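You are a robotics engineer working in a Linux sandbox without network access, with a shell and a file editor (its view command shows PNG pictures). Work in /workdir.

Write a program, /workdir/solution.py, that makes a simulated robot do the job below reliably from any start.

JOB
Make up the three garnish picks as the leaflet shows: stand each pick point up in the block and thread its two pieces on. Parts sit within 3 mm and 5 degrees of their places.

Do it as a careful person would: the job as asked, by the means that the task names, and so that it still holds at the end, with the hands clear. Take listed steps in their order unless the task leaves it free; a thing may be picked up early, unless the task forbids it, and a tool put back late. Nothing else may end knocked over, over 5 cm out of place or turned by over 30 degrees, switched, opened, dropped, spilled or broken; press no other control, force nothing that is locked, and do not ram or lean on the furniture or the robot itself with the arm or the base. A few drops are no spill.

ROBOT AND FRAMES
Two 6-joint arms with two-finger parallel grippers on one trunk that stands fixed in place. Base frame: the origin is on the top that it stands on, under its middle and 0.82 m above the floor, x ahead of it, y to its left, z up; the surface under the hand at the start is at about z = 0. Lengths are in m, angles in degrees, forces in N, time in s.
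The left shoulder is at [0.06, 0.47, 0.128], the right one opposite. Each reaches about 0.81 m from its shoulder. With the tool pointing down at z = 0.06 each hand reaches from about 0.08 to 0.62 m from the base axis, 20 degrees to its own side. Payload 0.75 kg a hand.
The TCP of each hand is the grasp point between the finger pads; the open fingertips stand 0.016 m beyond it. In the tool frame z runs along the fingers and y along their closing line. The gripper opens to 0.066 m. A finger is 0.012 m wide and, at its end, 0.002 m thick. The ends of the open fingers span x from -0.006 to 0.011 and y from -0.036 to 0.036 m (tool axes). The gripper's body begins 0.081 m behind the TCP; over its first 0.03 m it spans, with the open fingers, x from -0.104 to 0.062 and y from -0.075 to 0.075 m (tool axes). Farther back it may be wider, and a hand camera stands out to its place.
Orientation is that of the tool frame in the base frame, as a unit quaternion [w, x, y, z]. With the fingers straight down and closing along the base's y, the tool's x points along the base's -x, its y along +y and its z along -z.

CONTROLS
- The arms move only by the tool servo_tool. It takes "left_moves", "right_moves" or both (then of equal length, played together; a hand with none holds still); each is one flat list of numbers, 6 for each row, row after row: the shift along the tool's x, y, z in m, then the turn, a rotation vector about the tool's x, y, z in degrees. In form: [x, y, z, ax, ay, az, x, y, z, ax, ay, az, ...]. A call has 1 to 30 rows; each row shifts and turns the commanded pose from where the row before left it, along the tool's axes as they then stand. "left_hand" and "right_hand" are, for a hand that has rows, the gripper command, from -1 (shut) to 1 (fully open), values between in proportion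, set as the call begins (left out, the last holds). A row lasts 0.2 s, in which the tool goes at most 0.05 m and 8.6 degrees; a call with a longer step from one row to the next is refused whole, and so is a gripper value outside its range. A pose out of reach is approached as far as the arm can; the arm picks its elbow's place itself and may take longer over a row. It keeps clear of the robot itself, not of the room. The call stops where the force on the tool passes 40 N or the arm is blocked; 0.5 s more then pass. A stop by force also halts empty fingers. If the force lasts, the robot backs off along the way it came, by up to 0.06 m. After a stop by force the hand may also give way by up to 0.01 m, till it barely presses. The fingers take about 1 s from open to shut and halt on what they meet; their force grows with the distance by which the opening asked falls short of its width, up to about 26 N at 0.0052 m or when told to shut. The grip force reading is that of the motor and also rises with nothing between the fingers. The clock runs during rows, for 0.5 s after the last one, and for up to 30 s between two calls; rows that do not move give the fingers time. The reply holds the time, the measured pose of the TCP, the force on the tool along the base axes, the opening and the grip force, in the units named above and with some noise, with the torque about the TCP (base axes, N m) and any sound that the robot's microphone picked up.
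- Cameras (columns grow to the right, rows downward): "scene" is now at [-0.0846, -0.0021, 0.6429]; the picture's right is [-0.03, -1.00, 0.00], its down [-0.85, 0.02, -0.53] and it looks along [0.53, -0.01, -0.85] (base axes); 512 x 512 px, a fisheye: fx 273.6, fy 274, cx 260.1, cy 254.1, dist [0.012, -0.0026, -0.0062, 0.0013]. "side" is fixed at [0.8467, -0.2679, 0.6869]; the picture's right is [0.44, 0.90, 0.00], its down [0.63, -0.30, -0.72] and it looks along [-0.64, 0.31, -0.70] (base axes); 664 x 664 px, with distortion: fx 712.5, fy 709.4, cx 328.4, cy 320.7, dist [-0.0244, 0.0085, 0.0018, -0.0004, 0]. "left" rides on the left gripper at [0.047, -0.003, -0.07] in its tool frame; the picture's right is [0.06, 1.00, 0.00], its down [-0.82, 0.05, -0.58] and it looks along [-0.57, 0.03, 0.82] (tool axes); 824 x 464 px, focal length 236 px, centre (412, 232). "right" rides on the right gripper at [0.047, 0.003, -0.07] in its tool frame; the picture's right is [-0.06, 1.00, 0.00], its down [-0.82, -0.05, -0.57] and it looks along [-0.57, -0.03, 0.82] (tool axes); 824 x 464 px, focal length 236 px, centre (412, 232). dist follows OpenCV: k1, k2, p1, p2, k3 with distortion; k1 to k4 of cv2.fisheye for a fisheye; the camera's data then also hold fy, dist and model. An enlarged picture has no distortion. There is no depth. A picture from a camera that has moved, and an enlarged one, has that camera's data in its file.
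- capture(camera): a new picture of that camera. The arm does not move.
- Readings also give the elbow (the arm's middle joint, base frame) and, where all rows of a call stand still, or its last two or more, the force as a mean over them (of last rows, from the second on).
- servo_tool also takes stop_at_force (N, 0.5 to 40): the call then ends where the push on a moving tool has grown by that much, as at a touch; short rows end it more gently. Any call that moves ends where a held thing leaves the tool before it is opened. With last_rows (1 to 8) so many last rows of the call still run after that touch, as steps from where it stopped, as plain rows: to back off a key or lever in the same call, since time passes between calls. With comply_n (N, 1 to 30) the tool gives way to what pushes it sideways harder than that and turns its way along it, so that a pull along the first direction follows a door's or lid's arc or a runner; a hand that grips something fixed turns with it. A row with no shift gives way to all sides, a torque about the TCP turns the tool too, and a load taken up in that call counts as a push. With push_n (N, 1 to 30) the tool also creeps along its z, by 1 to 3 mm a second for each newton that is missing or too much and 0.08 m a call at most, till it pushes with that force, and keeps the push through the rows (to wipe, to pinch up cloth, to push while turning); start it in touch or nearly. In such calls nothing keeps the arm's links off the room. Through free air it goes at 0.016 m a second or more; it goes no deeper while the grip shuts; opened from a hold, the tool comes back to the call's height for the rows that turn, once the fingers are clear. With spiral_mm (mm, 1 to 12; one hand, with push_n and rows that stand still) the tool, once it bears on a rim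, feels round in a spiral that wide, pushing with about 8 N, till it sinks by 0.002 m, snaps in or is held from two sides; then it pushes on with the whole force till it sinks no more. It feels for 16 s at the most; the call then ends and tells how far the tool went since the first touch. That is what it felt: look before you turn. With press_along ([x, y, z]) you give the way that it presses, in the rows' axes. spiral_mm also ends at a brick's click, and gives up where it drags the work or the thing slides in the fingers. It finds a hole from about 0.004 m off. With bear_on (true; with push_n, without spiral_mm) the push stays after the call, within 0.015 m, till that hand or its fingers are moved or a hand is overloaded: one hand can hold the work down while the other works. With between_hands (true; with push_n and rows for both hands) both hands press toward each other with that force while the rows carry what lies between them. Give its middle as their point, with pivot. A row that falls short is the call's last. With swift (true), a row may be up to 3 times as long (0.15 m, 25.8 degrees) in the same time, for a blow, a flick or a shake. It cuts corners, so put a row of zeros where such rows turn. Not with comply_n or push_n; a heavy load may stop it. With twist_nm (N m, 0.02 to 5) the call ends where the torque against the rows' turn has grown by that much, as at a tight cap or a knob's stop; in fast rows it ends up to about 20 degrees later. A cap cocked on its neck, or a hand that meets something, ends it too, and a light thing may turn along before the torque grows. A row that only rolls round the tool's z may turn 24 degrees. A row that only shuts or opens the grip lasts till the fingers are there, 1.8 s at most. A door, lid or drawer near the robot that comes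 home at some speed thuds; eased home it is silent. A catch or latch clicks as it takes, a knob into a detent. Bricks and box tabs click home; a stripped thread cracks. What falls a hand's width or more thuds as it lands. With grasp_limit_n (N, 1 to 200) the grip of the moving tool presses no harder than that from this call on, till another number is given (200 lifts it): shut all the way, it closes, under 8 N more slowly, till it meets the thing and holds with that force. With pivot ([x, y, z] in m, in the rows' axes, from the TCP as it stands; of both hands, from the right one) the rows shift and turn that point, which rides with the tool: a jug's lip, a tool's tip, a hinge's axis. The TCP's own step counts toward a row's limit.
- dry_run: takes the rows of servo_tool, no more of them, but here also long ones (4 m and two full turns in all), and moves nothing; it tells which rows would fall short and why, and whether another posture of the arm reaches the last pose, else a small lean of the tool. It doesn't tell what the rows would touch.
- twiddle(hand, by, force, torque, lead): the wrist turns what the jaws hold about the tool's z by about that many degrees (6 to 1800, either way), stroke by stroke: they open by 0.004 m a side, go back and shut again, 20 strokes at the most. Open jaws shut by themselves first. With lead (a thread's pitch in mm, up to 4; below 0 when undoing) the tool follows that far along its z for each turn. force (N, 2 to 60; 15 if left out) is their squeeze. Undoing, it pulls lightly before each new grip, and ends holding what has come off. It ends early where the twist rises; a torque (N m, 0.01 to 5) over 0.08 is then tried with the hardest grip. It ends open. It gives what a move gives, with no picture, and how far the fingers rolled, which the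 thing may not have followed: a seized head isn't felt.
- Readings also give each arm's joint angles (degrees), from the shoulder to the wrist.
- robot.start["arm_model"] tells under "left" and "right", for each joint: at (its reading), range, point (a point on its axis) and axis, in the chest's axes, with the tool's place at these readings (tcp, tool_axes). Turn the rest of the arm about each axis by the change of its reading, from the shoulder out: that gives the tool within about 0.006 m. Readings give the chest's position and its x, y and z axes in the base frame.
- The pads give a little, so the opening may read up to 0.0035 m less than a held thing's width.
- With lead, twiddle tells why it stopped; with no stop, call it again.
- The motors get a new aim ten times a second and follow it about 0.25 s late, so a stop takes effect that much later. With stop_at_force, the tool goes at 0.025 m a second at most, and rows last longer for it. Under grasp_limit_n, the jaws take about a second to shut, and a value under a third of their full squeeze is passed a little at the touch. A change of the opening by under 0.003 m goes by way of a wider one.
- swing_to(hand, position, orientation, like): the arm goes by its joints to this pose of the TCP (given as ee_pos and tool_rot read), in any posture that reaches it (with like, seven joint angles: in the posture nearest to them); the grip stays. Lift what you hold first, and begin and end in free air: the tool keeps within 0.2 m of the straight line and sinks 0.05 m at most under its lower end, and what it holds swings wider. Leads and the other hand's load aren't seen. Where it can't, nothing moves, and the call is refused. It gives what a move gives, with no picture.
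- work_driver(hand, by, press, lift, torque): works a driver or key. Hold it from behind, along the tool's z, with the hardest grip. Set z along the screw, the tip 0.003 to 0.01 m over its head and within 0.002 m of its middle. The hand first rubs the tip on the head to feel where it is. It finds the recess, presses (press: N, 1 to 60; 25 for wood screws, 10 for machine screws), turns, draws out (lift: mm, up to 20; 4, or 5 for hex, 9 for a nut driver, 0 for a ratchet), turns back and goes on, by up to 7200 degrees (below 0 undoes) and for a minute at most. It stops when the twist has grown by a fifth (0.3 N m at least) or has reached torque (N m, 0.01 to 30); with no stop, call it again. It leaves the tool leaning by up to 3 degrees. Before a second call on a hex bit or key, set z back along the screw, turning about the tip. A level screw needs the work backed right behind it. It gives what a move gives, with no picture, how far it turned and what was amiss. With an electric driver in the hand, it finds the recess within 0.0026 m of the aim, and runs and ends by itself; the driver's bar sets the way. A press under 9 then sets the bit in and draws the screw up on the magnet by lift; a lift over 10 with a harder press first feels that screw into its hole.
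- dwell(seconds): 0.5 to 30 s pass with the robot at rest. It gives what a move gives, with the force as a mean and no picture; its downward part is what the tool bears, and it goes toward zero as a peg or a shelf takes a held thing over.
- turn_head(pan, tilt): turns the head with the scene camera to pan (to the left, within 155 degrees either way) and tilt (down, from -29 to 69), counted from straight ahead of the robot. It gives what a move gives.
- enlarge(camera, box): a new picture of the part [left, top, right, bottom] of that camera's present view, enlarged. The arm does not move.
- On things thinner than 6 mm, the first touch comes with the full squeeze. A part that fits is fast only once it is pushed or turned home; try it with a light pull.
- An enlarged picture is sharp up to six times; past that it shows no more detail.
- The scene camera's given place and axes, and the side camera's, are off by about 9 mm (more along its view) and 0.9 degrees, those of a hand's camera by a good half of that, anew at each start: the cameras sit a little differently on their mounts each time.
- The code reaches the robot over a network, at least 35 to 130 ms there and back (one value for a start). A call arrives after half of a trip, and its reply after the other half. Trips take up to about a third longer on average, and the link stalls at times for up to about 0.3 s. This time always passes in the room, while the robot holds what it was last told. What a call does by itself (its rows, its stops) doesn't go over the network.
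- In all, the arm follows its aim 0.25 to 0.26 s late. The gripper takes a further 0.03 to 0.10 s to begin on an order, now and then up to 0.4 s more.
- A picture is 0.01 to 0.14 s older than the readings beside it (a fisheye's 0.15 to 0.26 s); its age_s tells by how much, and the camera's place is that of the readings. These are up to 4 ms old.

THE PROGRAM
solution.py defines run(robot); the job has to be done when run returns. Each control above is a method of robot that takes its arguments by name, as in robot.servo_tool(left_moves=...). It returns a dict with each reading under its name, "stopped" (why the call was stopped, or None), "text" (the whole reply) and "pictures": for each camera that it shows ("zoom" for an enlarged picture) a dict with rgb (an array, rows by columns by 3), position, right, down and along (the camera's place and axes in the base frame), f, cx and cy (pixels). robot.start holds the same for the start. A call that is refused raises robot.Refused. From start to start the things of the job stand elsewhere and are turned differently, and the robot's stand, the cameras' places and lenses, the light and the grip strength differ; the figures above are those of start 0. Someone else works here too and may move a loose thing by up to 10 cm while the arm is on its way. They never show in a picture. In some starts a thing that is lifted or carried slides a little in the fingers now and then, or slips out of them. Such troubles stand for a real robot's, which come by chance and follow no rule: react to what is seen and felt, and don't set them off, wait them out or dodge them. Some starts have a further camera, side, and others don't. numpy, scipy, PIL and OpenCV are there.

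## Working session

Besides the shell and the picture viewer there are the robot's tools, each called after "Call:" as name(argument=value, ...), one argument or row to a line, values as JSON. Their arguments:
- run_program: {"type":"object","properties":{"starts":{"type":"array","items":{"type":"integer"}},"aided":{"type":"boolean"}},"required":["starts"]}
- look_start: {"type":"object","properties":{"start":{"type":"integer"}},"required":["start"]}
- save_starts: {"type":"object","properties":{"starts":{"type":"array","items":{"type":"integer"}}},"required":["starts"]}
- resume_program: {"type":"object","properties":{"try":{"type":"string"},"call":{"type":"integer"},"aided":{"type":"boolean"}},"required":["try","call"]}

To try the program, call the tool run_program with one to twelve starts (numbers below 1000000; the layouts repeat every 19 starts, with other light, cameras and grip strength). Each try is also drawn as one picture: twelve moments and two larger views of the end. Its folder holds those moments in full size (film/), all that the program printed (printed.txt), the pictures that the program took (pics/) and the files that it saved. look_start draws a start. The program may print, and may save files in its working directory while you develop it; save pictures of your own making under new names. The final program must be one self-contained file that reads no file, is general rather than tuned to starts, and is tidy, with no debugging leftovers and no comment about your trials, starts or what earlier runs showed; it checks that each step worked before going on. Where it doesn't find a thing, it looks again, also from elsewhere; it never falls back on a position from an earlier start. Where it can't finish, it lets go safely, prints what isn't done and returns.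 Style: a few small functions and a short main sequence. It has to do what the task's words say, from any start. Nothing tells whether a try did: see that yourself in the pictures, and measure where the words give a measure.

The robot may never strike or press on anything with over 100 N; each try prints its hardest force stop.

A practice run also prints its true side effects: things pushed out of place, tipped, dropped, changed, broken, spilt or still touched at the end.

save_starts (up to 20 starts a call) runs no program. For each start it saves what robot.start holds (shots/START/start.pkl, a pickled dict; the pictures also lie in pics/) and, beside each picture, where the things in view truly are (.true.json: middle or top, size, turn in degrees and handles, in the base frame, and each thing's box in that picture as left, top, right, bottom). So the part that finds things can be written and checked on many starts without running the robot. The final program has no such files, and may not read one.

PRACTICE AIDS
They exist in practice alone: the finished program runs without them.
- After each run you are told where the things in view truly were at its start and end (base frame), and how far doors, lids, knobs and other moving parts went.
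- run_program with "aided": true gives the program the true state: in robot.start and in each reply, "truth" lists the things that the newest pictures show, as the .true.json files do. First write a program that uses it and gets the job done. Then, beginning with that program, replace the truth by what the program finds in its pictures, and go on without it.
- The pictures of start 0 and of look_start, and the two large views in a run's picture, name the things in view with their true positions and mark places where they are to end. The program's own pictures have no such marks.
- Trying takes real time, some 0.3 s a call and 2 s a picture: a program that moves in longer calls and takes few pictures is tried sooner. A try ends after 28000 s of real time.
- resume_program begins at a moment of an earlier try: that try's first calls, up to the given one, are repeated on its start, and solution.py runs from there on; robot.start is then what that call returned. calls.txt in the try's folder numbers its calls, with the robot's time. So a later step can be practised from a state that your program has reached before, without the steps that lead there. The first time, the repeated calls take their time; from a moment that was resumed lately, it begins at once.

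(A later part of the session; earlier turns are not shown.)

View /workdir/v/a.png

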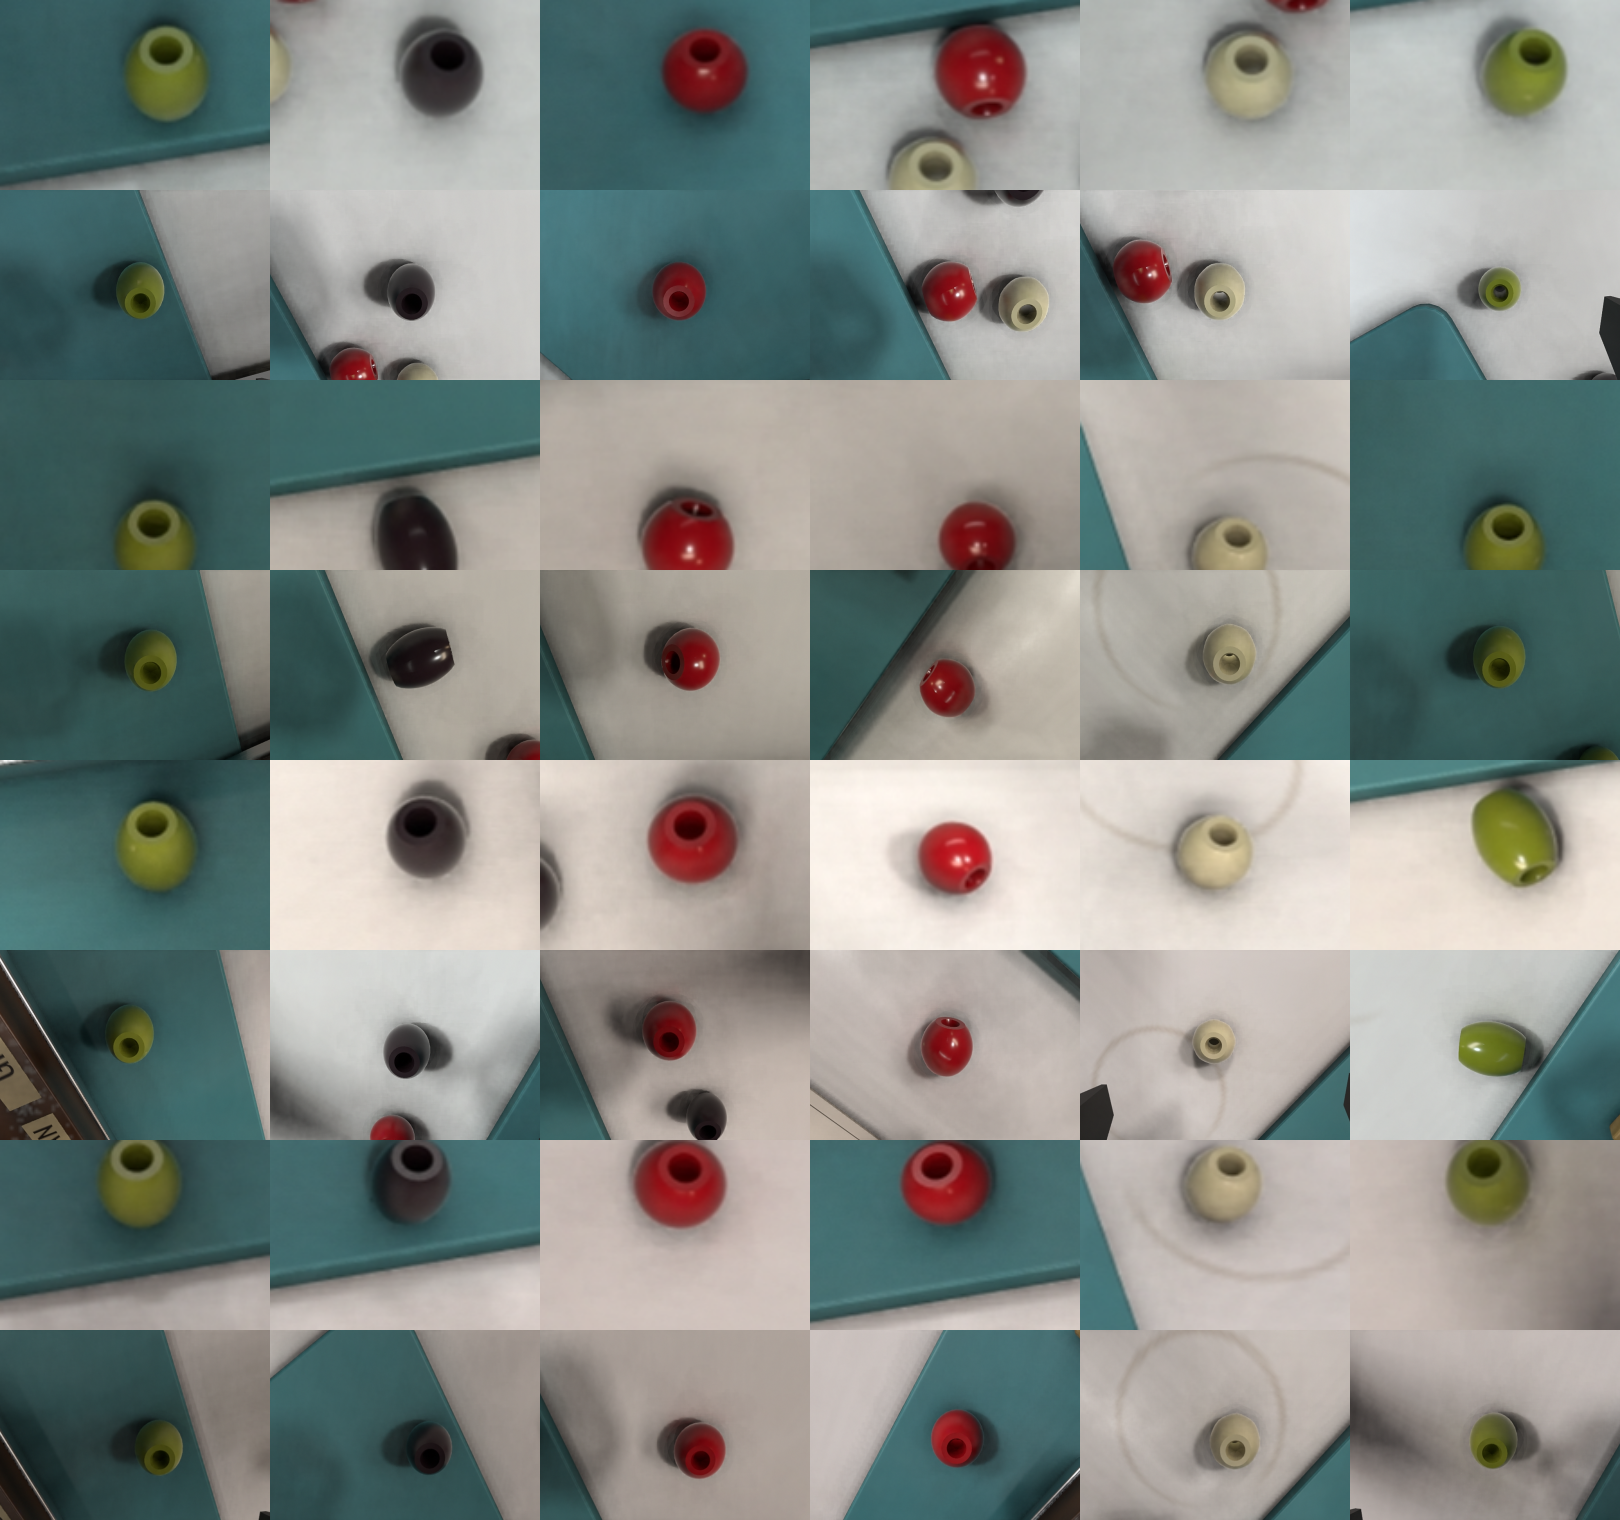

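```bash
cd /workdir; ls; cat kin.py; cat solution.py
```

```text
__pycache__
an1.py
an2.py
an3.py
fitk.py
geo1.py
geo2.py
geo3.py
kin.py
mont.py
pics
runs
shots
solution.py
start0
v
import numpy as np
from scipy.spatial.transform import Rotation
rad = np.radians
MIRROR = {'left': -1, 'right': 1}
UPPER, FORE, TOOL = np.array([0.05955, 0, 0.3]), 0.3, 0.1997
LOW, HIGH = rad([-172, -101, 8, -170, 10, -170]), rad([172, 67, 175, 170, 123, 170])
def unit(v): return v / np.linalg.norm(v, axis=-1, keepdims=True)
def turn(v): return Rotation.from_rotvec(v).as_matrix()
def rotvec(R): return Rotation.from_matrix(R).as_rotvec()
def frame(R=np.eye(3), p=(0, 0, 0)):
    T = np.eye(4); T[:3, :3], T[:3, 3] = R, p
    return T
def inv(T): return frame(T[:3, :3].T, -T[:3, :3].T @ T[:3, 3])
def apply(T, p): return np.asarray(p) @ T[:3, :3].T + T[:3, 3]
def rz(a): c, s = np.cos(a), np.sin(a); return np.array([[c, -s, 0], [s, c, 0], [0, 0, 1]])
def ry(a): c, s = np.cos(a), np.sin(a); return np.array([[c, 0, s], [0, 1, 0], [-s, 0, c]])
def shoulder(hand): return np.array([0.06, -0.47 * MIRROR[hand], 0.128])
def fk(hand, q):
    s = MIRROR[hand]
    R = rz(s * q[0]) @ ry(q[1]); p = shoulder(hand) + R @ UPPER
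    R = R @ ry(q[2]); p = p + R[:, 2] * FORE
    R = R @ rz(s * q[3]) @ ry(q[4]) @ rz(s * q[5])
    return frame(R, p + R[:, 2] * TOOL)
def ik(hand, T, check=True):
    s = MIRROR[hand]
    w = T[:3, 3] - TOOL * T[:3, 2] - shoulder(hand)
    d, a = np.linalg.norm(w), np.linalg.norm(UPPER)
    if d > a + FORE - 0.003: return None
    lean = np.arctan2(UPPER[0], UPPER[2])
    q0 = np.arctan2(w[1], w[0])
    q1 = np.arctan2(np.hypot(w[0], w[1]), w[2]) - np.arccos((a * a + d * d - FORE ** 2) / (2 * a * d)) - lean
    q2 = np.arccos((d * d - a * a - FORE ** 2) / (2 * a * FORE)) + lean
    W = (rz(q0) @ ry(q1 + q2)).T @ T[:3, :3]
    q = np.array([s * q0, q1, q2, s * np.arctan2(W[1, 2], W[0, 2]), np.arccos(np.clip(W[2, 2], -1, 1)), s * np.arctan2(W[2, 1], -W[2, 0])])
    return q if not check or np.all((q > LOW) & (q < HIGH)) else None
def tool(p, azimuth, tilt):
    """tool leaning so that the fingers point toward azimuth, camera beneath"""
    return frame(rz(rad(azimuth)) @ ry(rad(180 - tilt)), p)
def read_pose(r, h):
    q = r[h + '_tool_rot']; return frame(Rotation.from_quat([q[1], q[2], q[3], q[0]]).as_matrix(), r[h + '_ee_pos'])
def read_q(r, h): return rad(np.delete(r[h + '_joint angles'], 2))
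class Raw:
    def __init__(s, robot, h):
        s.robot, s.h = robot, h
        s.q = rad(np.delete(robot.start['arm_model'][h]['at'], 2)) if 'arm_model' in robot.start else read_q(robot.start,h); s.log = []
    def go(s, q, speed=1.0, **k):
        if q.shape == (4, 4): q = ik(s.h, q)
        if q is None: return None
        n = 1
        while True:
            Ts = [fk(s.h, s.q + (q - s.q) * t) for t in np.linspace(0, 1, n + 1)]
            D = [inv(a) @ b for a, b in zip(Ts, Ts[1:])]
            rows = np.array([np.r_[d[:3, 3], np.degrees(rotvec(d[:3, :3]))] for d in D])
            if np.linalg.norm(rows[:, :3], axis=1).max() < 0.04 * speed and np.linalg.norm(rows[:, 3:], axis=1).max() < 8 * speed and np.abs(q - s.q).max() / n < rad(12): break
            n += 1
        rows = np.vstack([rows, np.zeros((2, 6))])
        for i in range(0, len(rows), 30):
            r = s.robot.servo_tool(**{s.h + '_moves': rows[i:i + 30].ravel().tolist()}, **k)
            if r['stopped']: print('STOP', r['stopped'])
        s.log.append((s.q, q, {k: v for k, v in r.items() if k != 'truth'})); s.q = q
        return r
def cam_pose(p): 
    R=np.array([p['right'],p['down'],p['along']]).T; U,_,V=np.linalg.svd(R); return frame(U@V,p['position'])
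def proj(p,X,C=None):
    c=apply(inv(cam_pose(p) if C is None else C),X); return c[...,:2]/c[...,2:]*p['f']+[p['cx'],p['cy']]
def zoom(robot,cam,uv,z,shape):
    h,w=shape[:2]; a,b=w/z/2,h/z/2
    u=np.clip(uv[0],a,w-a); v=np.clip(uv[1],b,h-b)
    return robot.enlarge(camera=cam,box=[int(u-a),int(v-b),int(u+a),int(v+b)])['pictures']['zoom']
import sys; sys.path.insert(0,'/workdir')
from kin import *
import pickle,time
np.set_printoptions(precision=2,suppress=True,linewidth=250)
def run(robot):
    f=open('log.txt','w')
    def P(*a): print(*a,file=f,flush=True)
    A={h:Raw(robot,h) for h in MIRROR}
    A['right'].go(rad([0,-30,100,0,120,0]))
    h='left'; a=A[h]; T0=tool([.3,.1,.18],0,50); r=a.go(T0); cmd=[a.q]
    def send(qs):
        Ts=[fk(h,q) for q in [cmd[0]]+list(qs)]; cmd[0]=qs[-1]
        D=[inv(x)@y for x,y in zip(Ts,Ts[1:])]
        r=robot.servo_tool(left_moves=np.array([np.r_[d[:3,3],np.degrees(rotvec(d[:3,:3]))] for d in D]).ravel().tolist())
        return read_pose(r,h),r
    def at(p): T=T0.copy(); T[:3,3]+=np.array(p)/1e3; return ik(h,T)
    e6=rad([0,0,0,0,0,1.])

    def jac(q):
        T=fk(h,q); return np.array([np.r_[(fk(h,q+1e-5*d)[:3,3]-T[:3,3]),rotvec(fk(h,q+1e-5*d)[:3,:3]@T[:3,:3].T)]/1e-5 for d in np.eye(6)]).T
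    q=a.q

    rng=np.random.default_rng(0); E=rad(np.eye(6))
    def fine(r):
        T=read_pose(r,h); q=read_q(r,h); J=jac(q); F=fk(h,q); e=np.r_[T[:3,3]-F[:3,3],rotvec(T[:3,:3]@F[:3,:3].T)]; W=np.diag([1/1e-4**2]*3+[1/6e-4**2]*3)
        return q+np.linalg.solve(J.T@W@J+np.eye(6)/5e-4**2,J.T@W@e)
    for name,kicks in (('none',[]),('roll',[2*E[5]]),('roll+',[2*E[5]+.05*E[1]]),('q2',[.5*E[1]]),('q2pm',[.3*E[1],-.3*E[1]]),('q5',[1.5*E[4]]),('q1',[1.5*E[0]])):
        o=[]
        for k in range(14):
            d=rng.uniform(-1,1,6)*[.1,0,0,0,.2,.4]; t=q+rad(d)
            T,r=send([t+x for x in kicks]+[t]*4); o.append(np.r_[d,np.degrees(fine(r)-q)])
        o=np.array(o)[2:]; P(name,'err std',(o[:,6:]-o[:,:6]).std(0),'mean',(o[:,6:]-o[:,:6]).mean(0))
        for j in (0,4,5): P('  ',j,'slope %.2f'%np.polyfit(o[:,j],o[:,6+j],1)[0],' '.join('%d:%d'%(round(a*100),round(b*100)) for a,b in o[:,[j,6+j]]))
```

```bash
cd /workdir; cat geo1.py; echo ------; cat geo2.py; echo ------; cat geo3.py; cat mont.py; ls runs runs/* | head -100
```

```text
from kin import *
import pickle,cv2
from scipy.optimize import least_squares
from scipy.ndimage import map_coordinates, gaussian_filter
np.set_printoptions(precision=3,suppress=True,linewidth=200)
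V=pickle.load(open('runs/005_start0/views.pkl','rb'))
G0=dict(pitch=70,sy=10,ro=9.5,ri=6.5,lw=32,ly0=-34,ly1=-17,bx=108,by=38,lz=0.0,bz=0.0)
def model(g,n=10):
    X=[];N=[];K=[]
    def rect(cx,cy,a,b,z,sg,k,n):
        t=np.linspace(-.85,.85,n)
        for s in (-1,1):
            X.extend(np.c_[cx+a*t,cy+s*b+0*t,z+0*t]); N.extend([[0,s*sg,0]]*n)
            X.extend(np.c_[cx+s*a+0*t,cy+b*t,z+0*t]); N.extend([[s*sg,0,0]]*n); K.extend([k]*2*n)
    for i in (-1,0,1):
        rect(i*g['pitch'],g['sy'],g['ro'],g['ro'],0,1,0,n); rect(i*g['pitch'],g['sy'],g['ri'],g['ri'],0,-1,1,n)
        rect(i*g['pitch'],(g['ly0']+g['ly1'])/2,g['lw'],(g['ly1']-g['ly0'])/2,g['lz'],1,2,n)
    rect(0,0,g['bx'],g['by'],g['bz'],1,3,3*n)
    return np.array(X)/1e3,np.array(N,float),np.array(K)
def pr(p,T,X,fs=1):
    c=apply(T,X); return c[:,:2]/np.maximum(c[:,2:],1e-3)*p['f']*fs+[p['cx']-.5,p['cy']-.5]
def upd(T,x): return T@frame(turn(x[3:6]),x[:3])
def feats(p):
    a=p['rgb'].astype(float); return gaussian_filter(a[...,1]-.4*a[...,2],.6),gaussian_filter(a[...,0]-a[...,1]*1.3,.6)
def search(p,F,T,g,reach):
    X,N,K=model(g); u=pr(p,T,X); t=pr(p,T,X+1e-4*np.cross(N,[0,0,1]))-u; n=unit(np.c_[t[:,1],-t[:,0]]+1e-12)
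    n*=np.sign(np.sum(n*(pr(p,T,X+1e-4*N)-u),1))[:,None]
    s=np.arange(-reach-1,reach+1.01,.5); P=u[:,None]+n[:,None]*s[None,:,None]
    v=np.where((K==3)[:,None],map_coordinates(F[1],[P[...,1],P[...,0]],order=1,mode='nearest'),map_coordinates(F[0],[P[...,1],P[...,0]],order=1,mode='nearest'))
    d=v[:,:-2]-v[:,2:]; i=np.argmax(d[:,1:-1],1)+1; k=np.arange(len(d)); a,b,c=d[k,i-1],d[k,i],d[k,i+1]
    o=s[i+1]+.25*np.clip((a-c)/np.minimum(a-2*b+c,-1e-6),-1,1)
    h,w=F[0].shape; ok=(b>7)&(u[:,0]>4)&(u[:,0]<w-4)&(u[:,1]>4)&(u[:,1]<h-4)&(apply(T,X)[:,2]>.02)
    return u+n*o[:,None],n,ok
def refine(p,T,g,reaches):
    F=feats(p); X,N,K=model(g)
    for r in reaches:
        m,n,ok=search(p,F,T,g,r)
        if ok.sum()<20: return T,0,None
        s=least_squares(lambda x:np.sum((pr(p,upd(T,x),X[ok])-m[ok])*n[ok],1),np.zeros(6),loss='cauchy',f_scale=max(r/5,.3),x_scale=[1e-3]*3+[1e-2]*3,max_nfev=20)
        T=upd(T,s.x)
    return T,(np.abs(s.fun)<.7).sum(),(m,n,ok)
def coarse(p,T,g,sig,rng):
    X,N,K=model(g,4); X,N=X[K<3],N[K<3]; a=p['rgb'].astype(float); F0=np.clip((np.minimum(a[...,0],a[...,1]*1.1)-a[...,2]*1.1-8)/20,0,1)
    P=np.r_[X-.0015*N,X+.003*N]; W=np.r_[np.ones(len(X)),-.6*np.ones(len(X))]; F=gaussian_filter(F0,1); F[0]=F[-1]=0;F[:,0]=F[:,-1]=0
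    C=apply(T,P); x=rng.normal(size=(6000,6))*sig
    for it in range(9):
        c=np.einsum('nij,kj->nki',turn(x[:,3:]),C)+x[:,None,:3]; u=c[...,:2]/np.maximum(c[...,2:],1e-3)*p['f']+[p['cx'],p['cy']]
        s=F[np.clip(u[...,1],0,463).astype(int),np.clip(u[...,0],0,823).astype(int)]@W
        b=x[np.argsort(-s)[:20]]; x=np.r_[b,np.repeat(b,40,0)+rng.normal(size=(800,6))*sig*.4*.75**it]
    return frame(turn(b[0,3:]),b[0,:3])@T
B=frame(rz(rad(-90)),[.31,.02,.046])
if __name__=='__main__':
    rng=np.random.default_rng(0); Ts={}
    for n in ['block','sock','sock2','sock3']:
        p=V[n+'_w']; T=coarse(p,inv(cam_pose(p))@B,G0,np.r_[[.008]*3,[.05]*3],rng)
        T,q,_=refine(p,T,G0,[5,3,2]); T,q2,_=refine(V[n+'_0'],T,G0,[10,8,6]); print(n,q,q2); Ts[n+'_0']=T; Ts[n+'_w']=T
    g=dict(G0); keys=[k for k in g if k!='pitch']; fs=1
    for r in [9,6,4,2,2]:
        M={n:search(V[n],feats(V[n]),Ts[n],g,r if n[-1]=='0' else max(2,r/2)) for n in Ts}
        def res(x):
            gg=dict(g); gg.update(zip(keys,x)); X=model(gg)[0]; o=[]
            for i,n in enumerate(Ts):
                m,nn,ok=M[n]; o.append(np.sum((pr(V[n],upd(Ts[n],x[len(keys)+1+6*i:][:6]*1e-3),X[ok],x[len(keys)])-m[ok])*nn[ok],1))
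            return np.concatenate(o)
        s=least_squares(res,np.r_[[g[k] for k in keys],1,np.zeros(6*len(Ts))],loss='cauchy',f_scale=r/6,x_scale='jac',max_nfev=30)
        g.update(zip(keys,s.x)); 
        for i,n in enumerate(Ts): Ts[n]=upd(Ts[n],s.x[len(keys)+1+6*i:][:6]*1e-3); V[n]['f']*=s.x[len(keys)]
        fs*=s.x[len(keys)]
        print({k:round(float(v),2) for k,v in g.items()},fs,np.median(np.abs(s.fun)),len(s.fun))
    for n in Ts:
        C=B@inv(Ts[n]); C0=cam_pose(V[n]); print(n,(C[:3,3]-C0[:3,3])*1e3,np.degrees(rotvec(C[:3,:3]@C0[:3,:3].T)))
    pickle.dump(Ts,open('v/Ts.pkl','wb'))
------
from geo1 import *
import sys
g=dict(pitch=70,sy=8,ro=9.4,ri=6.35,lw=31,ly0=-33,ly1=-17,bx=107.9,by=37.85,lz=0.35,bz=-0.8)
B=frame(rz(rad(-90)),[.31,.02,.0466])
rng=np.random.default_rng(0)
run=sys.argv[1]
blk,out=pickle.load(open(f'runs/{run}/views.pkl','rb')); res=[]
for h,(q0,q1,r),p in out:
    best=(None,0)
    for k in range(2):
        T=coarse(p,inv(cam_pose(p))@B,g,np.r_[[.008]*3,[.05]*3],rng)
        T,q,_=refine(p,T,g,[6,4,3,2,2])
        if q>best[1]: best=(T,q)
    if best[1]<90: continue
    C=B@inv(best[0]); C0=cam_pose(p)
    res.append((h,q0,q1,read_q(r,h),C0,C,best[1],read_pose(r,h)))
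pickle.dump(res,open(f'v/cal_{run}.pkl','wb')); print(len(res))
------
from kin import *
import pickle
from scipy.optimize import least_squares
np.set_printoptions(precision=2,suppress=True,linewidth=200)
def vec(T): return np.r_[T[:3,3]*1e3,np.degrees(rotvec(T[:3,:3]))]
def grav(h,q):
    def U(q):
        s=MIRROR[h]; R=rz(s*q[0])@ry(q[1]); e=R@UPPER; R=R@ry(q[2]); w=e+R[:,2]*FORE; T=fk(h,q); 
        return 9.81*(.8*.65*e[2]+.75*(e[2]+w[2])/2+.8*(w+T[:3,:3]@[-.01,0,.09])[2])
    return np.array([(U(q+1e-5*d)-U(q))/1e-5 for d in np.eye(6)])
for run in ['004_start0','004_start7']:
    res=pickle.load(open(f'v/cal_{run}.pkl','rb'))
    for H in MIRROR:
        D=[r for r in res if r[0]==H and r[6]>130]
        M=np.mean([vec(inv(r[7])@r[4]) for r in D],0); M=frame(turn(rad(M[3:])),M[:3]/1e3)
        Q=[ik(H,r[4]@inv(M),False) for r in D]; Gv=[grav(H,q) for q in Q]
        for name,sig in [('mount',[5]*3+[1]*3+[1e-3]*30),('off',[5]*3+[1]*3+[3]*6+[1e-3]*24),('off+sag',[5]*3+[1]*3+[3]*6+[2]*6+[1e-3]*18),('+play',[5]*3+[1]*3+[3]*6+[2]*6+[1]*6+[1e-3]*12),('+dir',[5]*3+[1]*3+[3]*6+[2]*6+[1]*12+[1e-3]*6),('+base',[5]*3+[1]*3+[3]*6+[2]*6+[1]*12+[5]*3+[1]*3)]:
            def f(x):
                o=[]
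                for r,q,G in zip(D,Q,Gv):
                    C=frame(turn(rad(x[33:36])),x[30:33]/1e3)@fk(H,q+rad(x[6:12]-x[12:18]*G-x[18:24]*np.tanh(G/.03)-x[24:30]*np.sign(r[2]-r[1])))@M@frame(turn(rad(x[3:6])),x[:3]/1e3)
                    c=np.array([.31,.02,.046]); E=C@inv(r[5]); o.append(np.r_[(apply(E,c)-c)*1e3,np.degrees(rotvec(E[:3,:3]))*2])
                return np.r_[np.ravel(o),x/sig*.3]
            s=least_squares(f,np.zeros(36),loss='soft_l1',f_scale=1)
            e=s.fun[:-36].reshape(-1,6); print(run,H,len(D),name,'rms',np.sqrt(np.median(e**2,0))*1.48/[1,1,1,2,2,2])
            if name in('off+sag','+dir','+base'): print('      ',*[v for v in s.x.reshape(6,6) if np.abs(v).max()>.01])
import sys
from PIL import Image, ImageDraw
def mont(out, files, cols, scale=1.0):
    files=[f for f in files if f.endswith("png") or f.endswith("jpg")]
    ims=[Image.open(f).convert('RGB') for f in files]
    ims=[i.resize((int(i.width*scale),int(i.height*scale)),Image.LANCZOS) for i in ims]
    w=max(i.width for i in ims);h=max(i.height for i in ims)
    rows=(len(ims)+cols-1)//cols
    W=Image.new('RGB',(w*cols,h*rows))
    for k,i in enumerate(ims):
        ImageDraw.Draw(i).text((3,3),files[k].split('/')[-1],fill=(255,0,255))
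        W.paste(i,((k%cols)*w,(k//cols)*h))
    W.save(out)
if __name__=='__main__':
    mont(sys.argv[1],sys.argv[4:],int(sys.argv[2]),float(sys.argv[3]))
runs:
002_start4
003_start4
004_start0
004_start7
005_start0
006_start17
006_start21
006_start3
006_start6
007_start3
008_start3
009_start3

runs/002_start4:
calls.txt
film
film.png
pics
printed.txt
solution.py

runs/003_start4:
calls.txt
film
film.png
pics
printed.txt
solution.py

runs/004_start0:
calls.txt
film
film.png
pics
printed.txt
solution.py
views.pkl

runs/004_start7:
calls.txt
film
film.png
pics
printed.txt
solution.py
views.pkl

runs/005_start0:
block_0.png
block_w.png
calls.txt
ch_0.png
ch_1.png
ch_w.png
film
film.png
g1_0.png
g1_1.png
g1_w.png
g2_0.png
g2_w.png
g3_0.png
g3_1.png
g3_w.png
ol2_0.png
ol2_w.png
ol_0.png
ol_1.png
ol_2.png
ol_w.png
picks_0.png
picks_1.png
picks_2.png
picks_w.png
pics
printed.txt
sock2_0.png
sock2_w.png
sock3_0.png
sock3_w.png
sock_0.png
sock_w.png
solution.py
views.pkl

runs/006_start17:
calls.txt
film
film.png
pics
printed.txt
solution.py
views.pkl

runs/006_start21:
calls.txt
film
film.png
pics
```

View /workdir/start0/pics/000_scene.png

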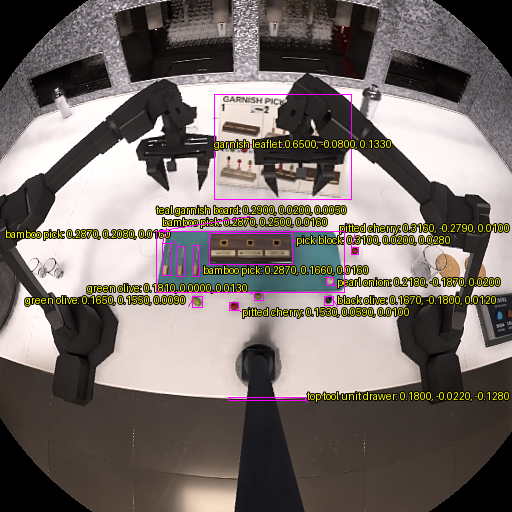

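View /workdir/start0/pics/000_side.png

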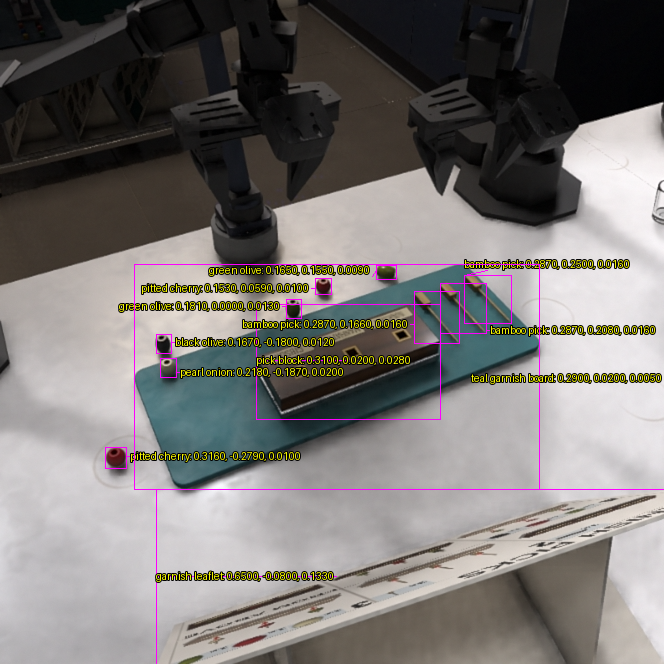

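```bash
cd /workdir; python mont.py v/m.png 2 0.9 runs/005_start0/{picks_w,picks_0,picks_1,picks_2,sock_0,block_w}.png; python mont.py v/m2.png 5 0.6 shots/{0,1,2,3,4,5,6,7,8,9,10,11,12,13,14,15,16,17,18}/pics/000_scene.png
```

```text
(no output)
```

View /workdir/v/m.png

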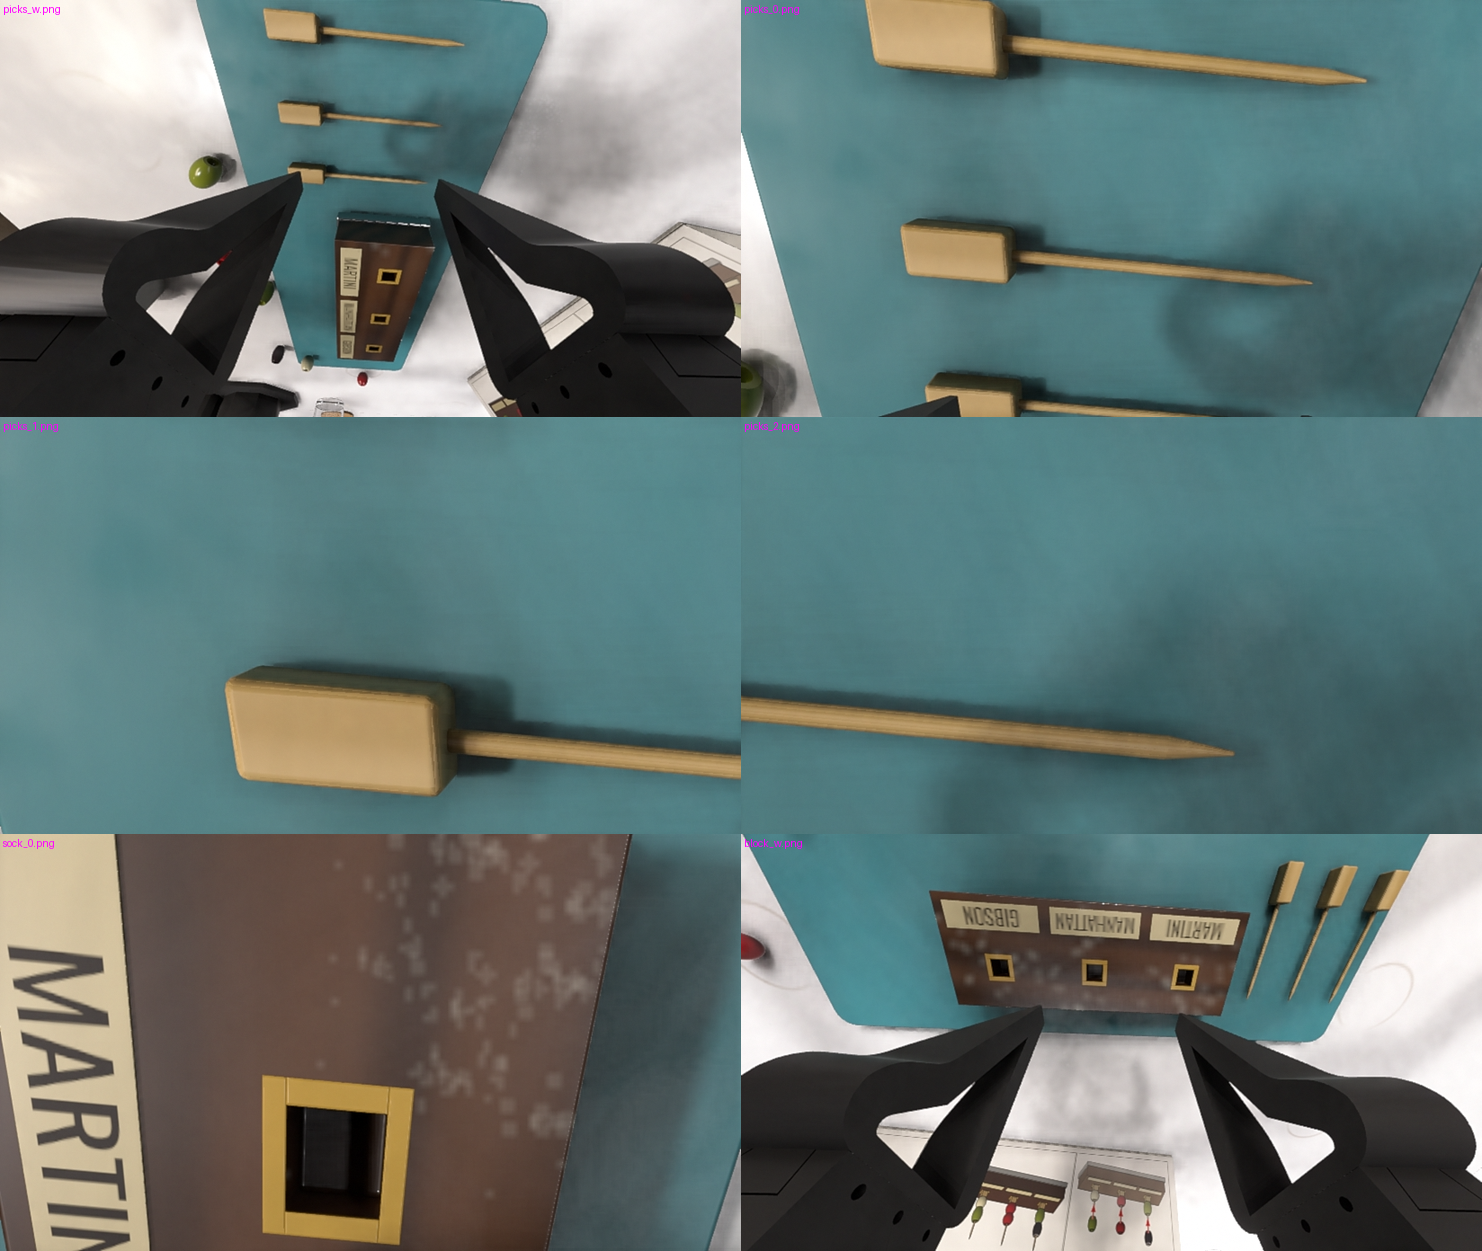

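View /workdir/v/m2.png

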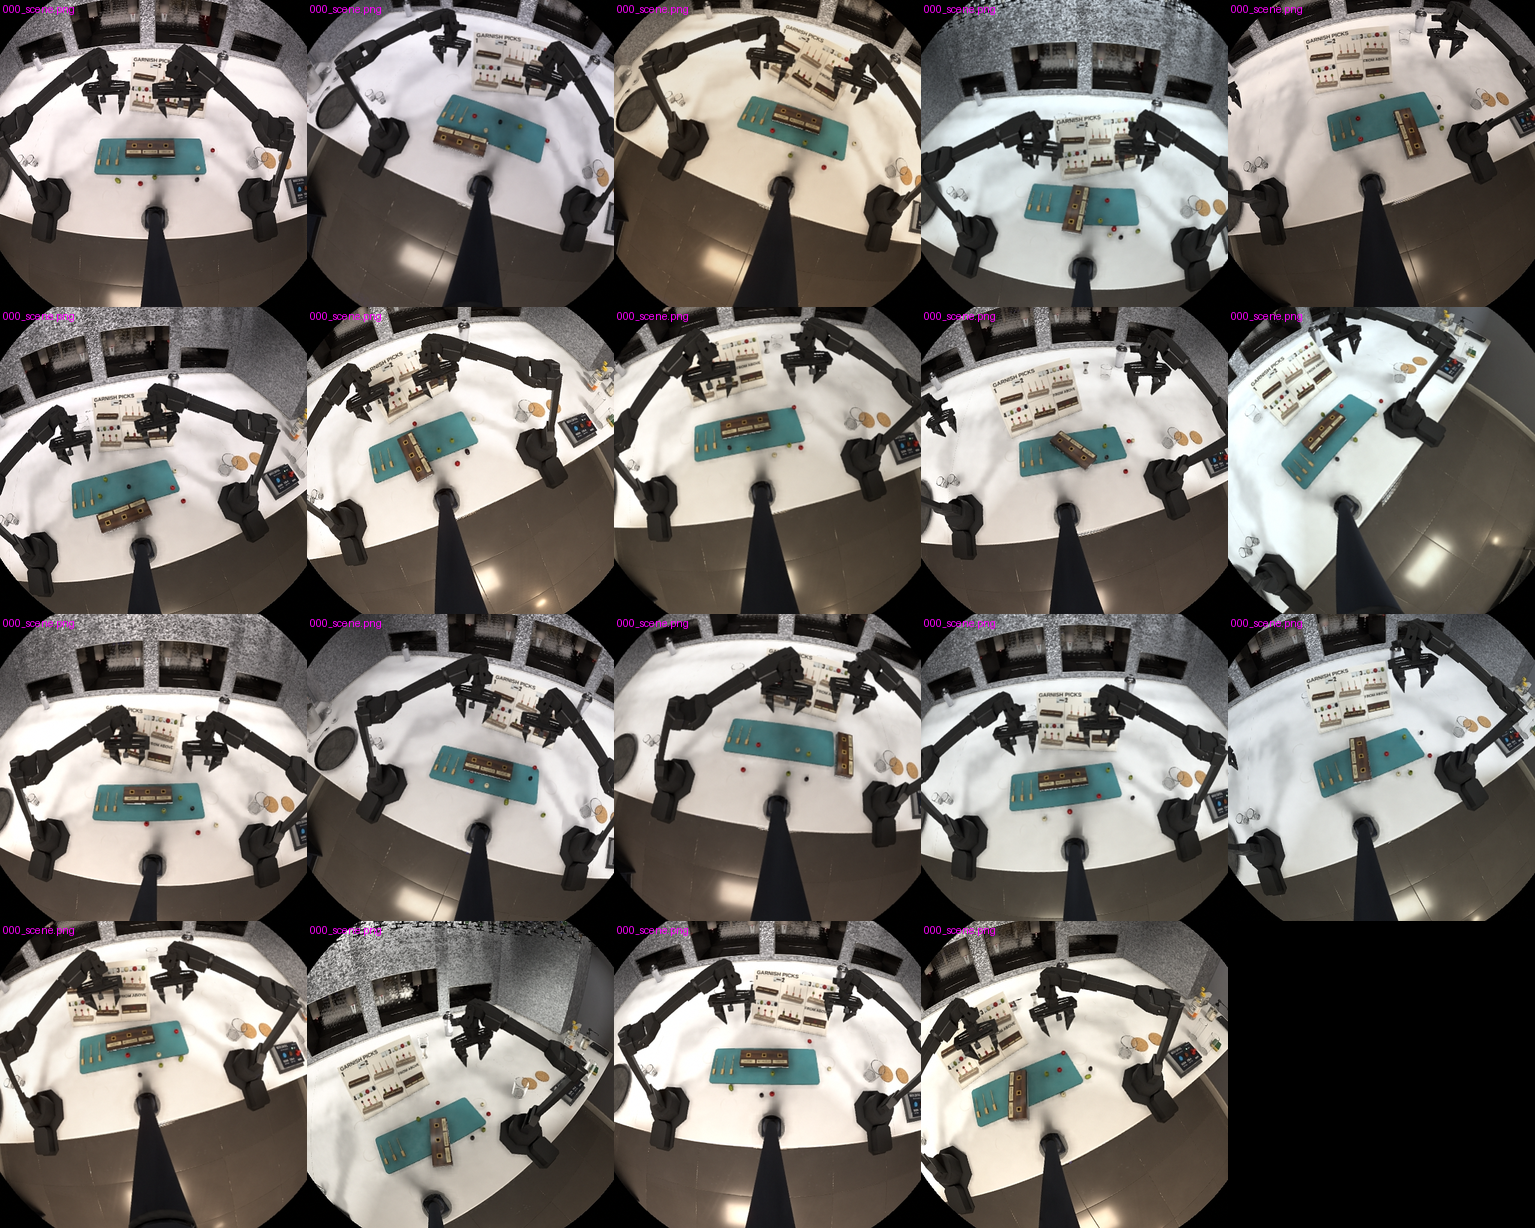

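```bash
cd /workdir; python mont.py v/m.png 3 0.6 runs/005_start0/{ol_w,ol_0,ol_1,ol_2,ol2_0,ch_0,ch_1,g1_w,g1_0,g2_w,g2_0,g3_w}.png; ls runs/003_start4/pics | tail -20;  python mont.py v/m2.png 2 0.9 runs/003_start4/pics/0{72,73,75,76,79,80}*.png; python - <<'E'
import json,glob
for s in range(19):
    t=json.load(open(f'/workdir/shots/{s}/pics/000_scene.true.json'))
    if s==0: print(type(t), t if isinstance(t,dict) and 0 else str(t)[:700])
E
```

```text
072_right.json
072_right.png
073_zoom.json
073_zoom.png
075_right.json
075_right.png
076_zoom.json
076_zoom.png
079_right.json
079_right.png
080_zoom.json
080_zoom.png
082_right.json
082_right.png
083_zoom.json
083_zoom.png
084_side.json
084_side.png
085_scene.json
085_scene.png
<class 'dict'> {'time_s': 0.0, 'things': [{'name': 'pick block', 'centre': [0.31, 0.02, 0.028], 'size': [0.22, 0.08, 0.036], 'yaw': -90.0, 'tilt': 0, 'foot_top_z': [0.01, 0.046], 'box': [209, 233, 292, 264]}, {'name': 'bamboo pick', 'centre': [0.287, 0.166, 0.016], 'size': [0.012, 0.012, 0.104], 'yaw': -90.0, 'tilt': 90, 'foot_top_z': [0.01, 0.022], 'box': [193, 245, 199, 276]}, {'name': 'green olive', 'centre': [0.181, 0.0, 0.013], 'size': [0.02, 0.02, 0.026], 'yaw': -146.0, 'tilt': 0, 'foot_top_z': [0.0, 0.026], 'box': [254, 292, 263, 300]}, {'name': 'black olive', 'centre': [0.167, -0.18, 0.012], 'size': [0.02, 0.02, 0.024], 'yaw': 93.0, 'tilt': 0, 'foot_top_z': [0.0, 0.024], 'box': [324, 296, 333, 305]
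```

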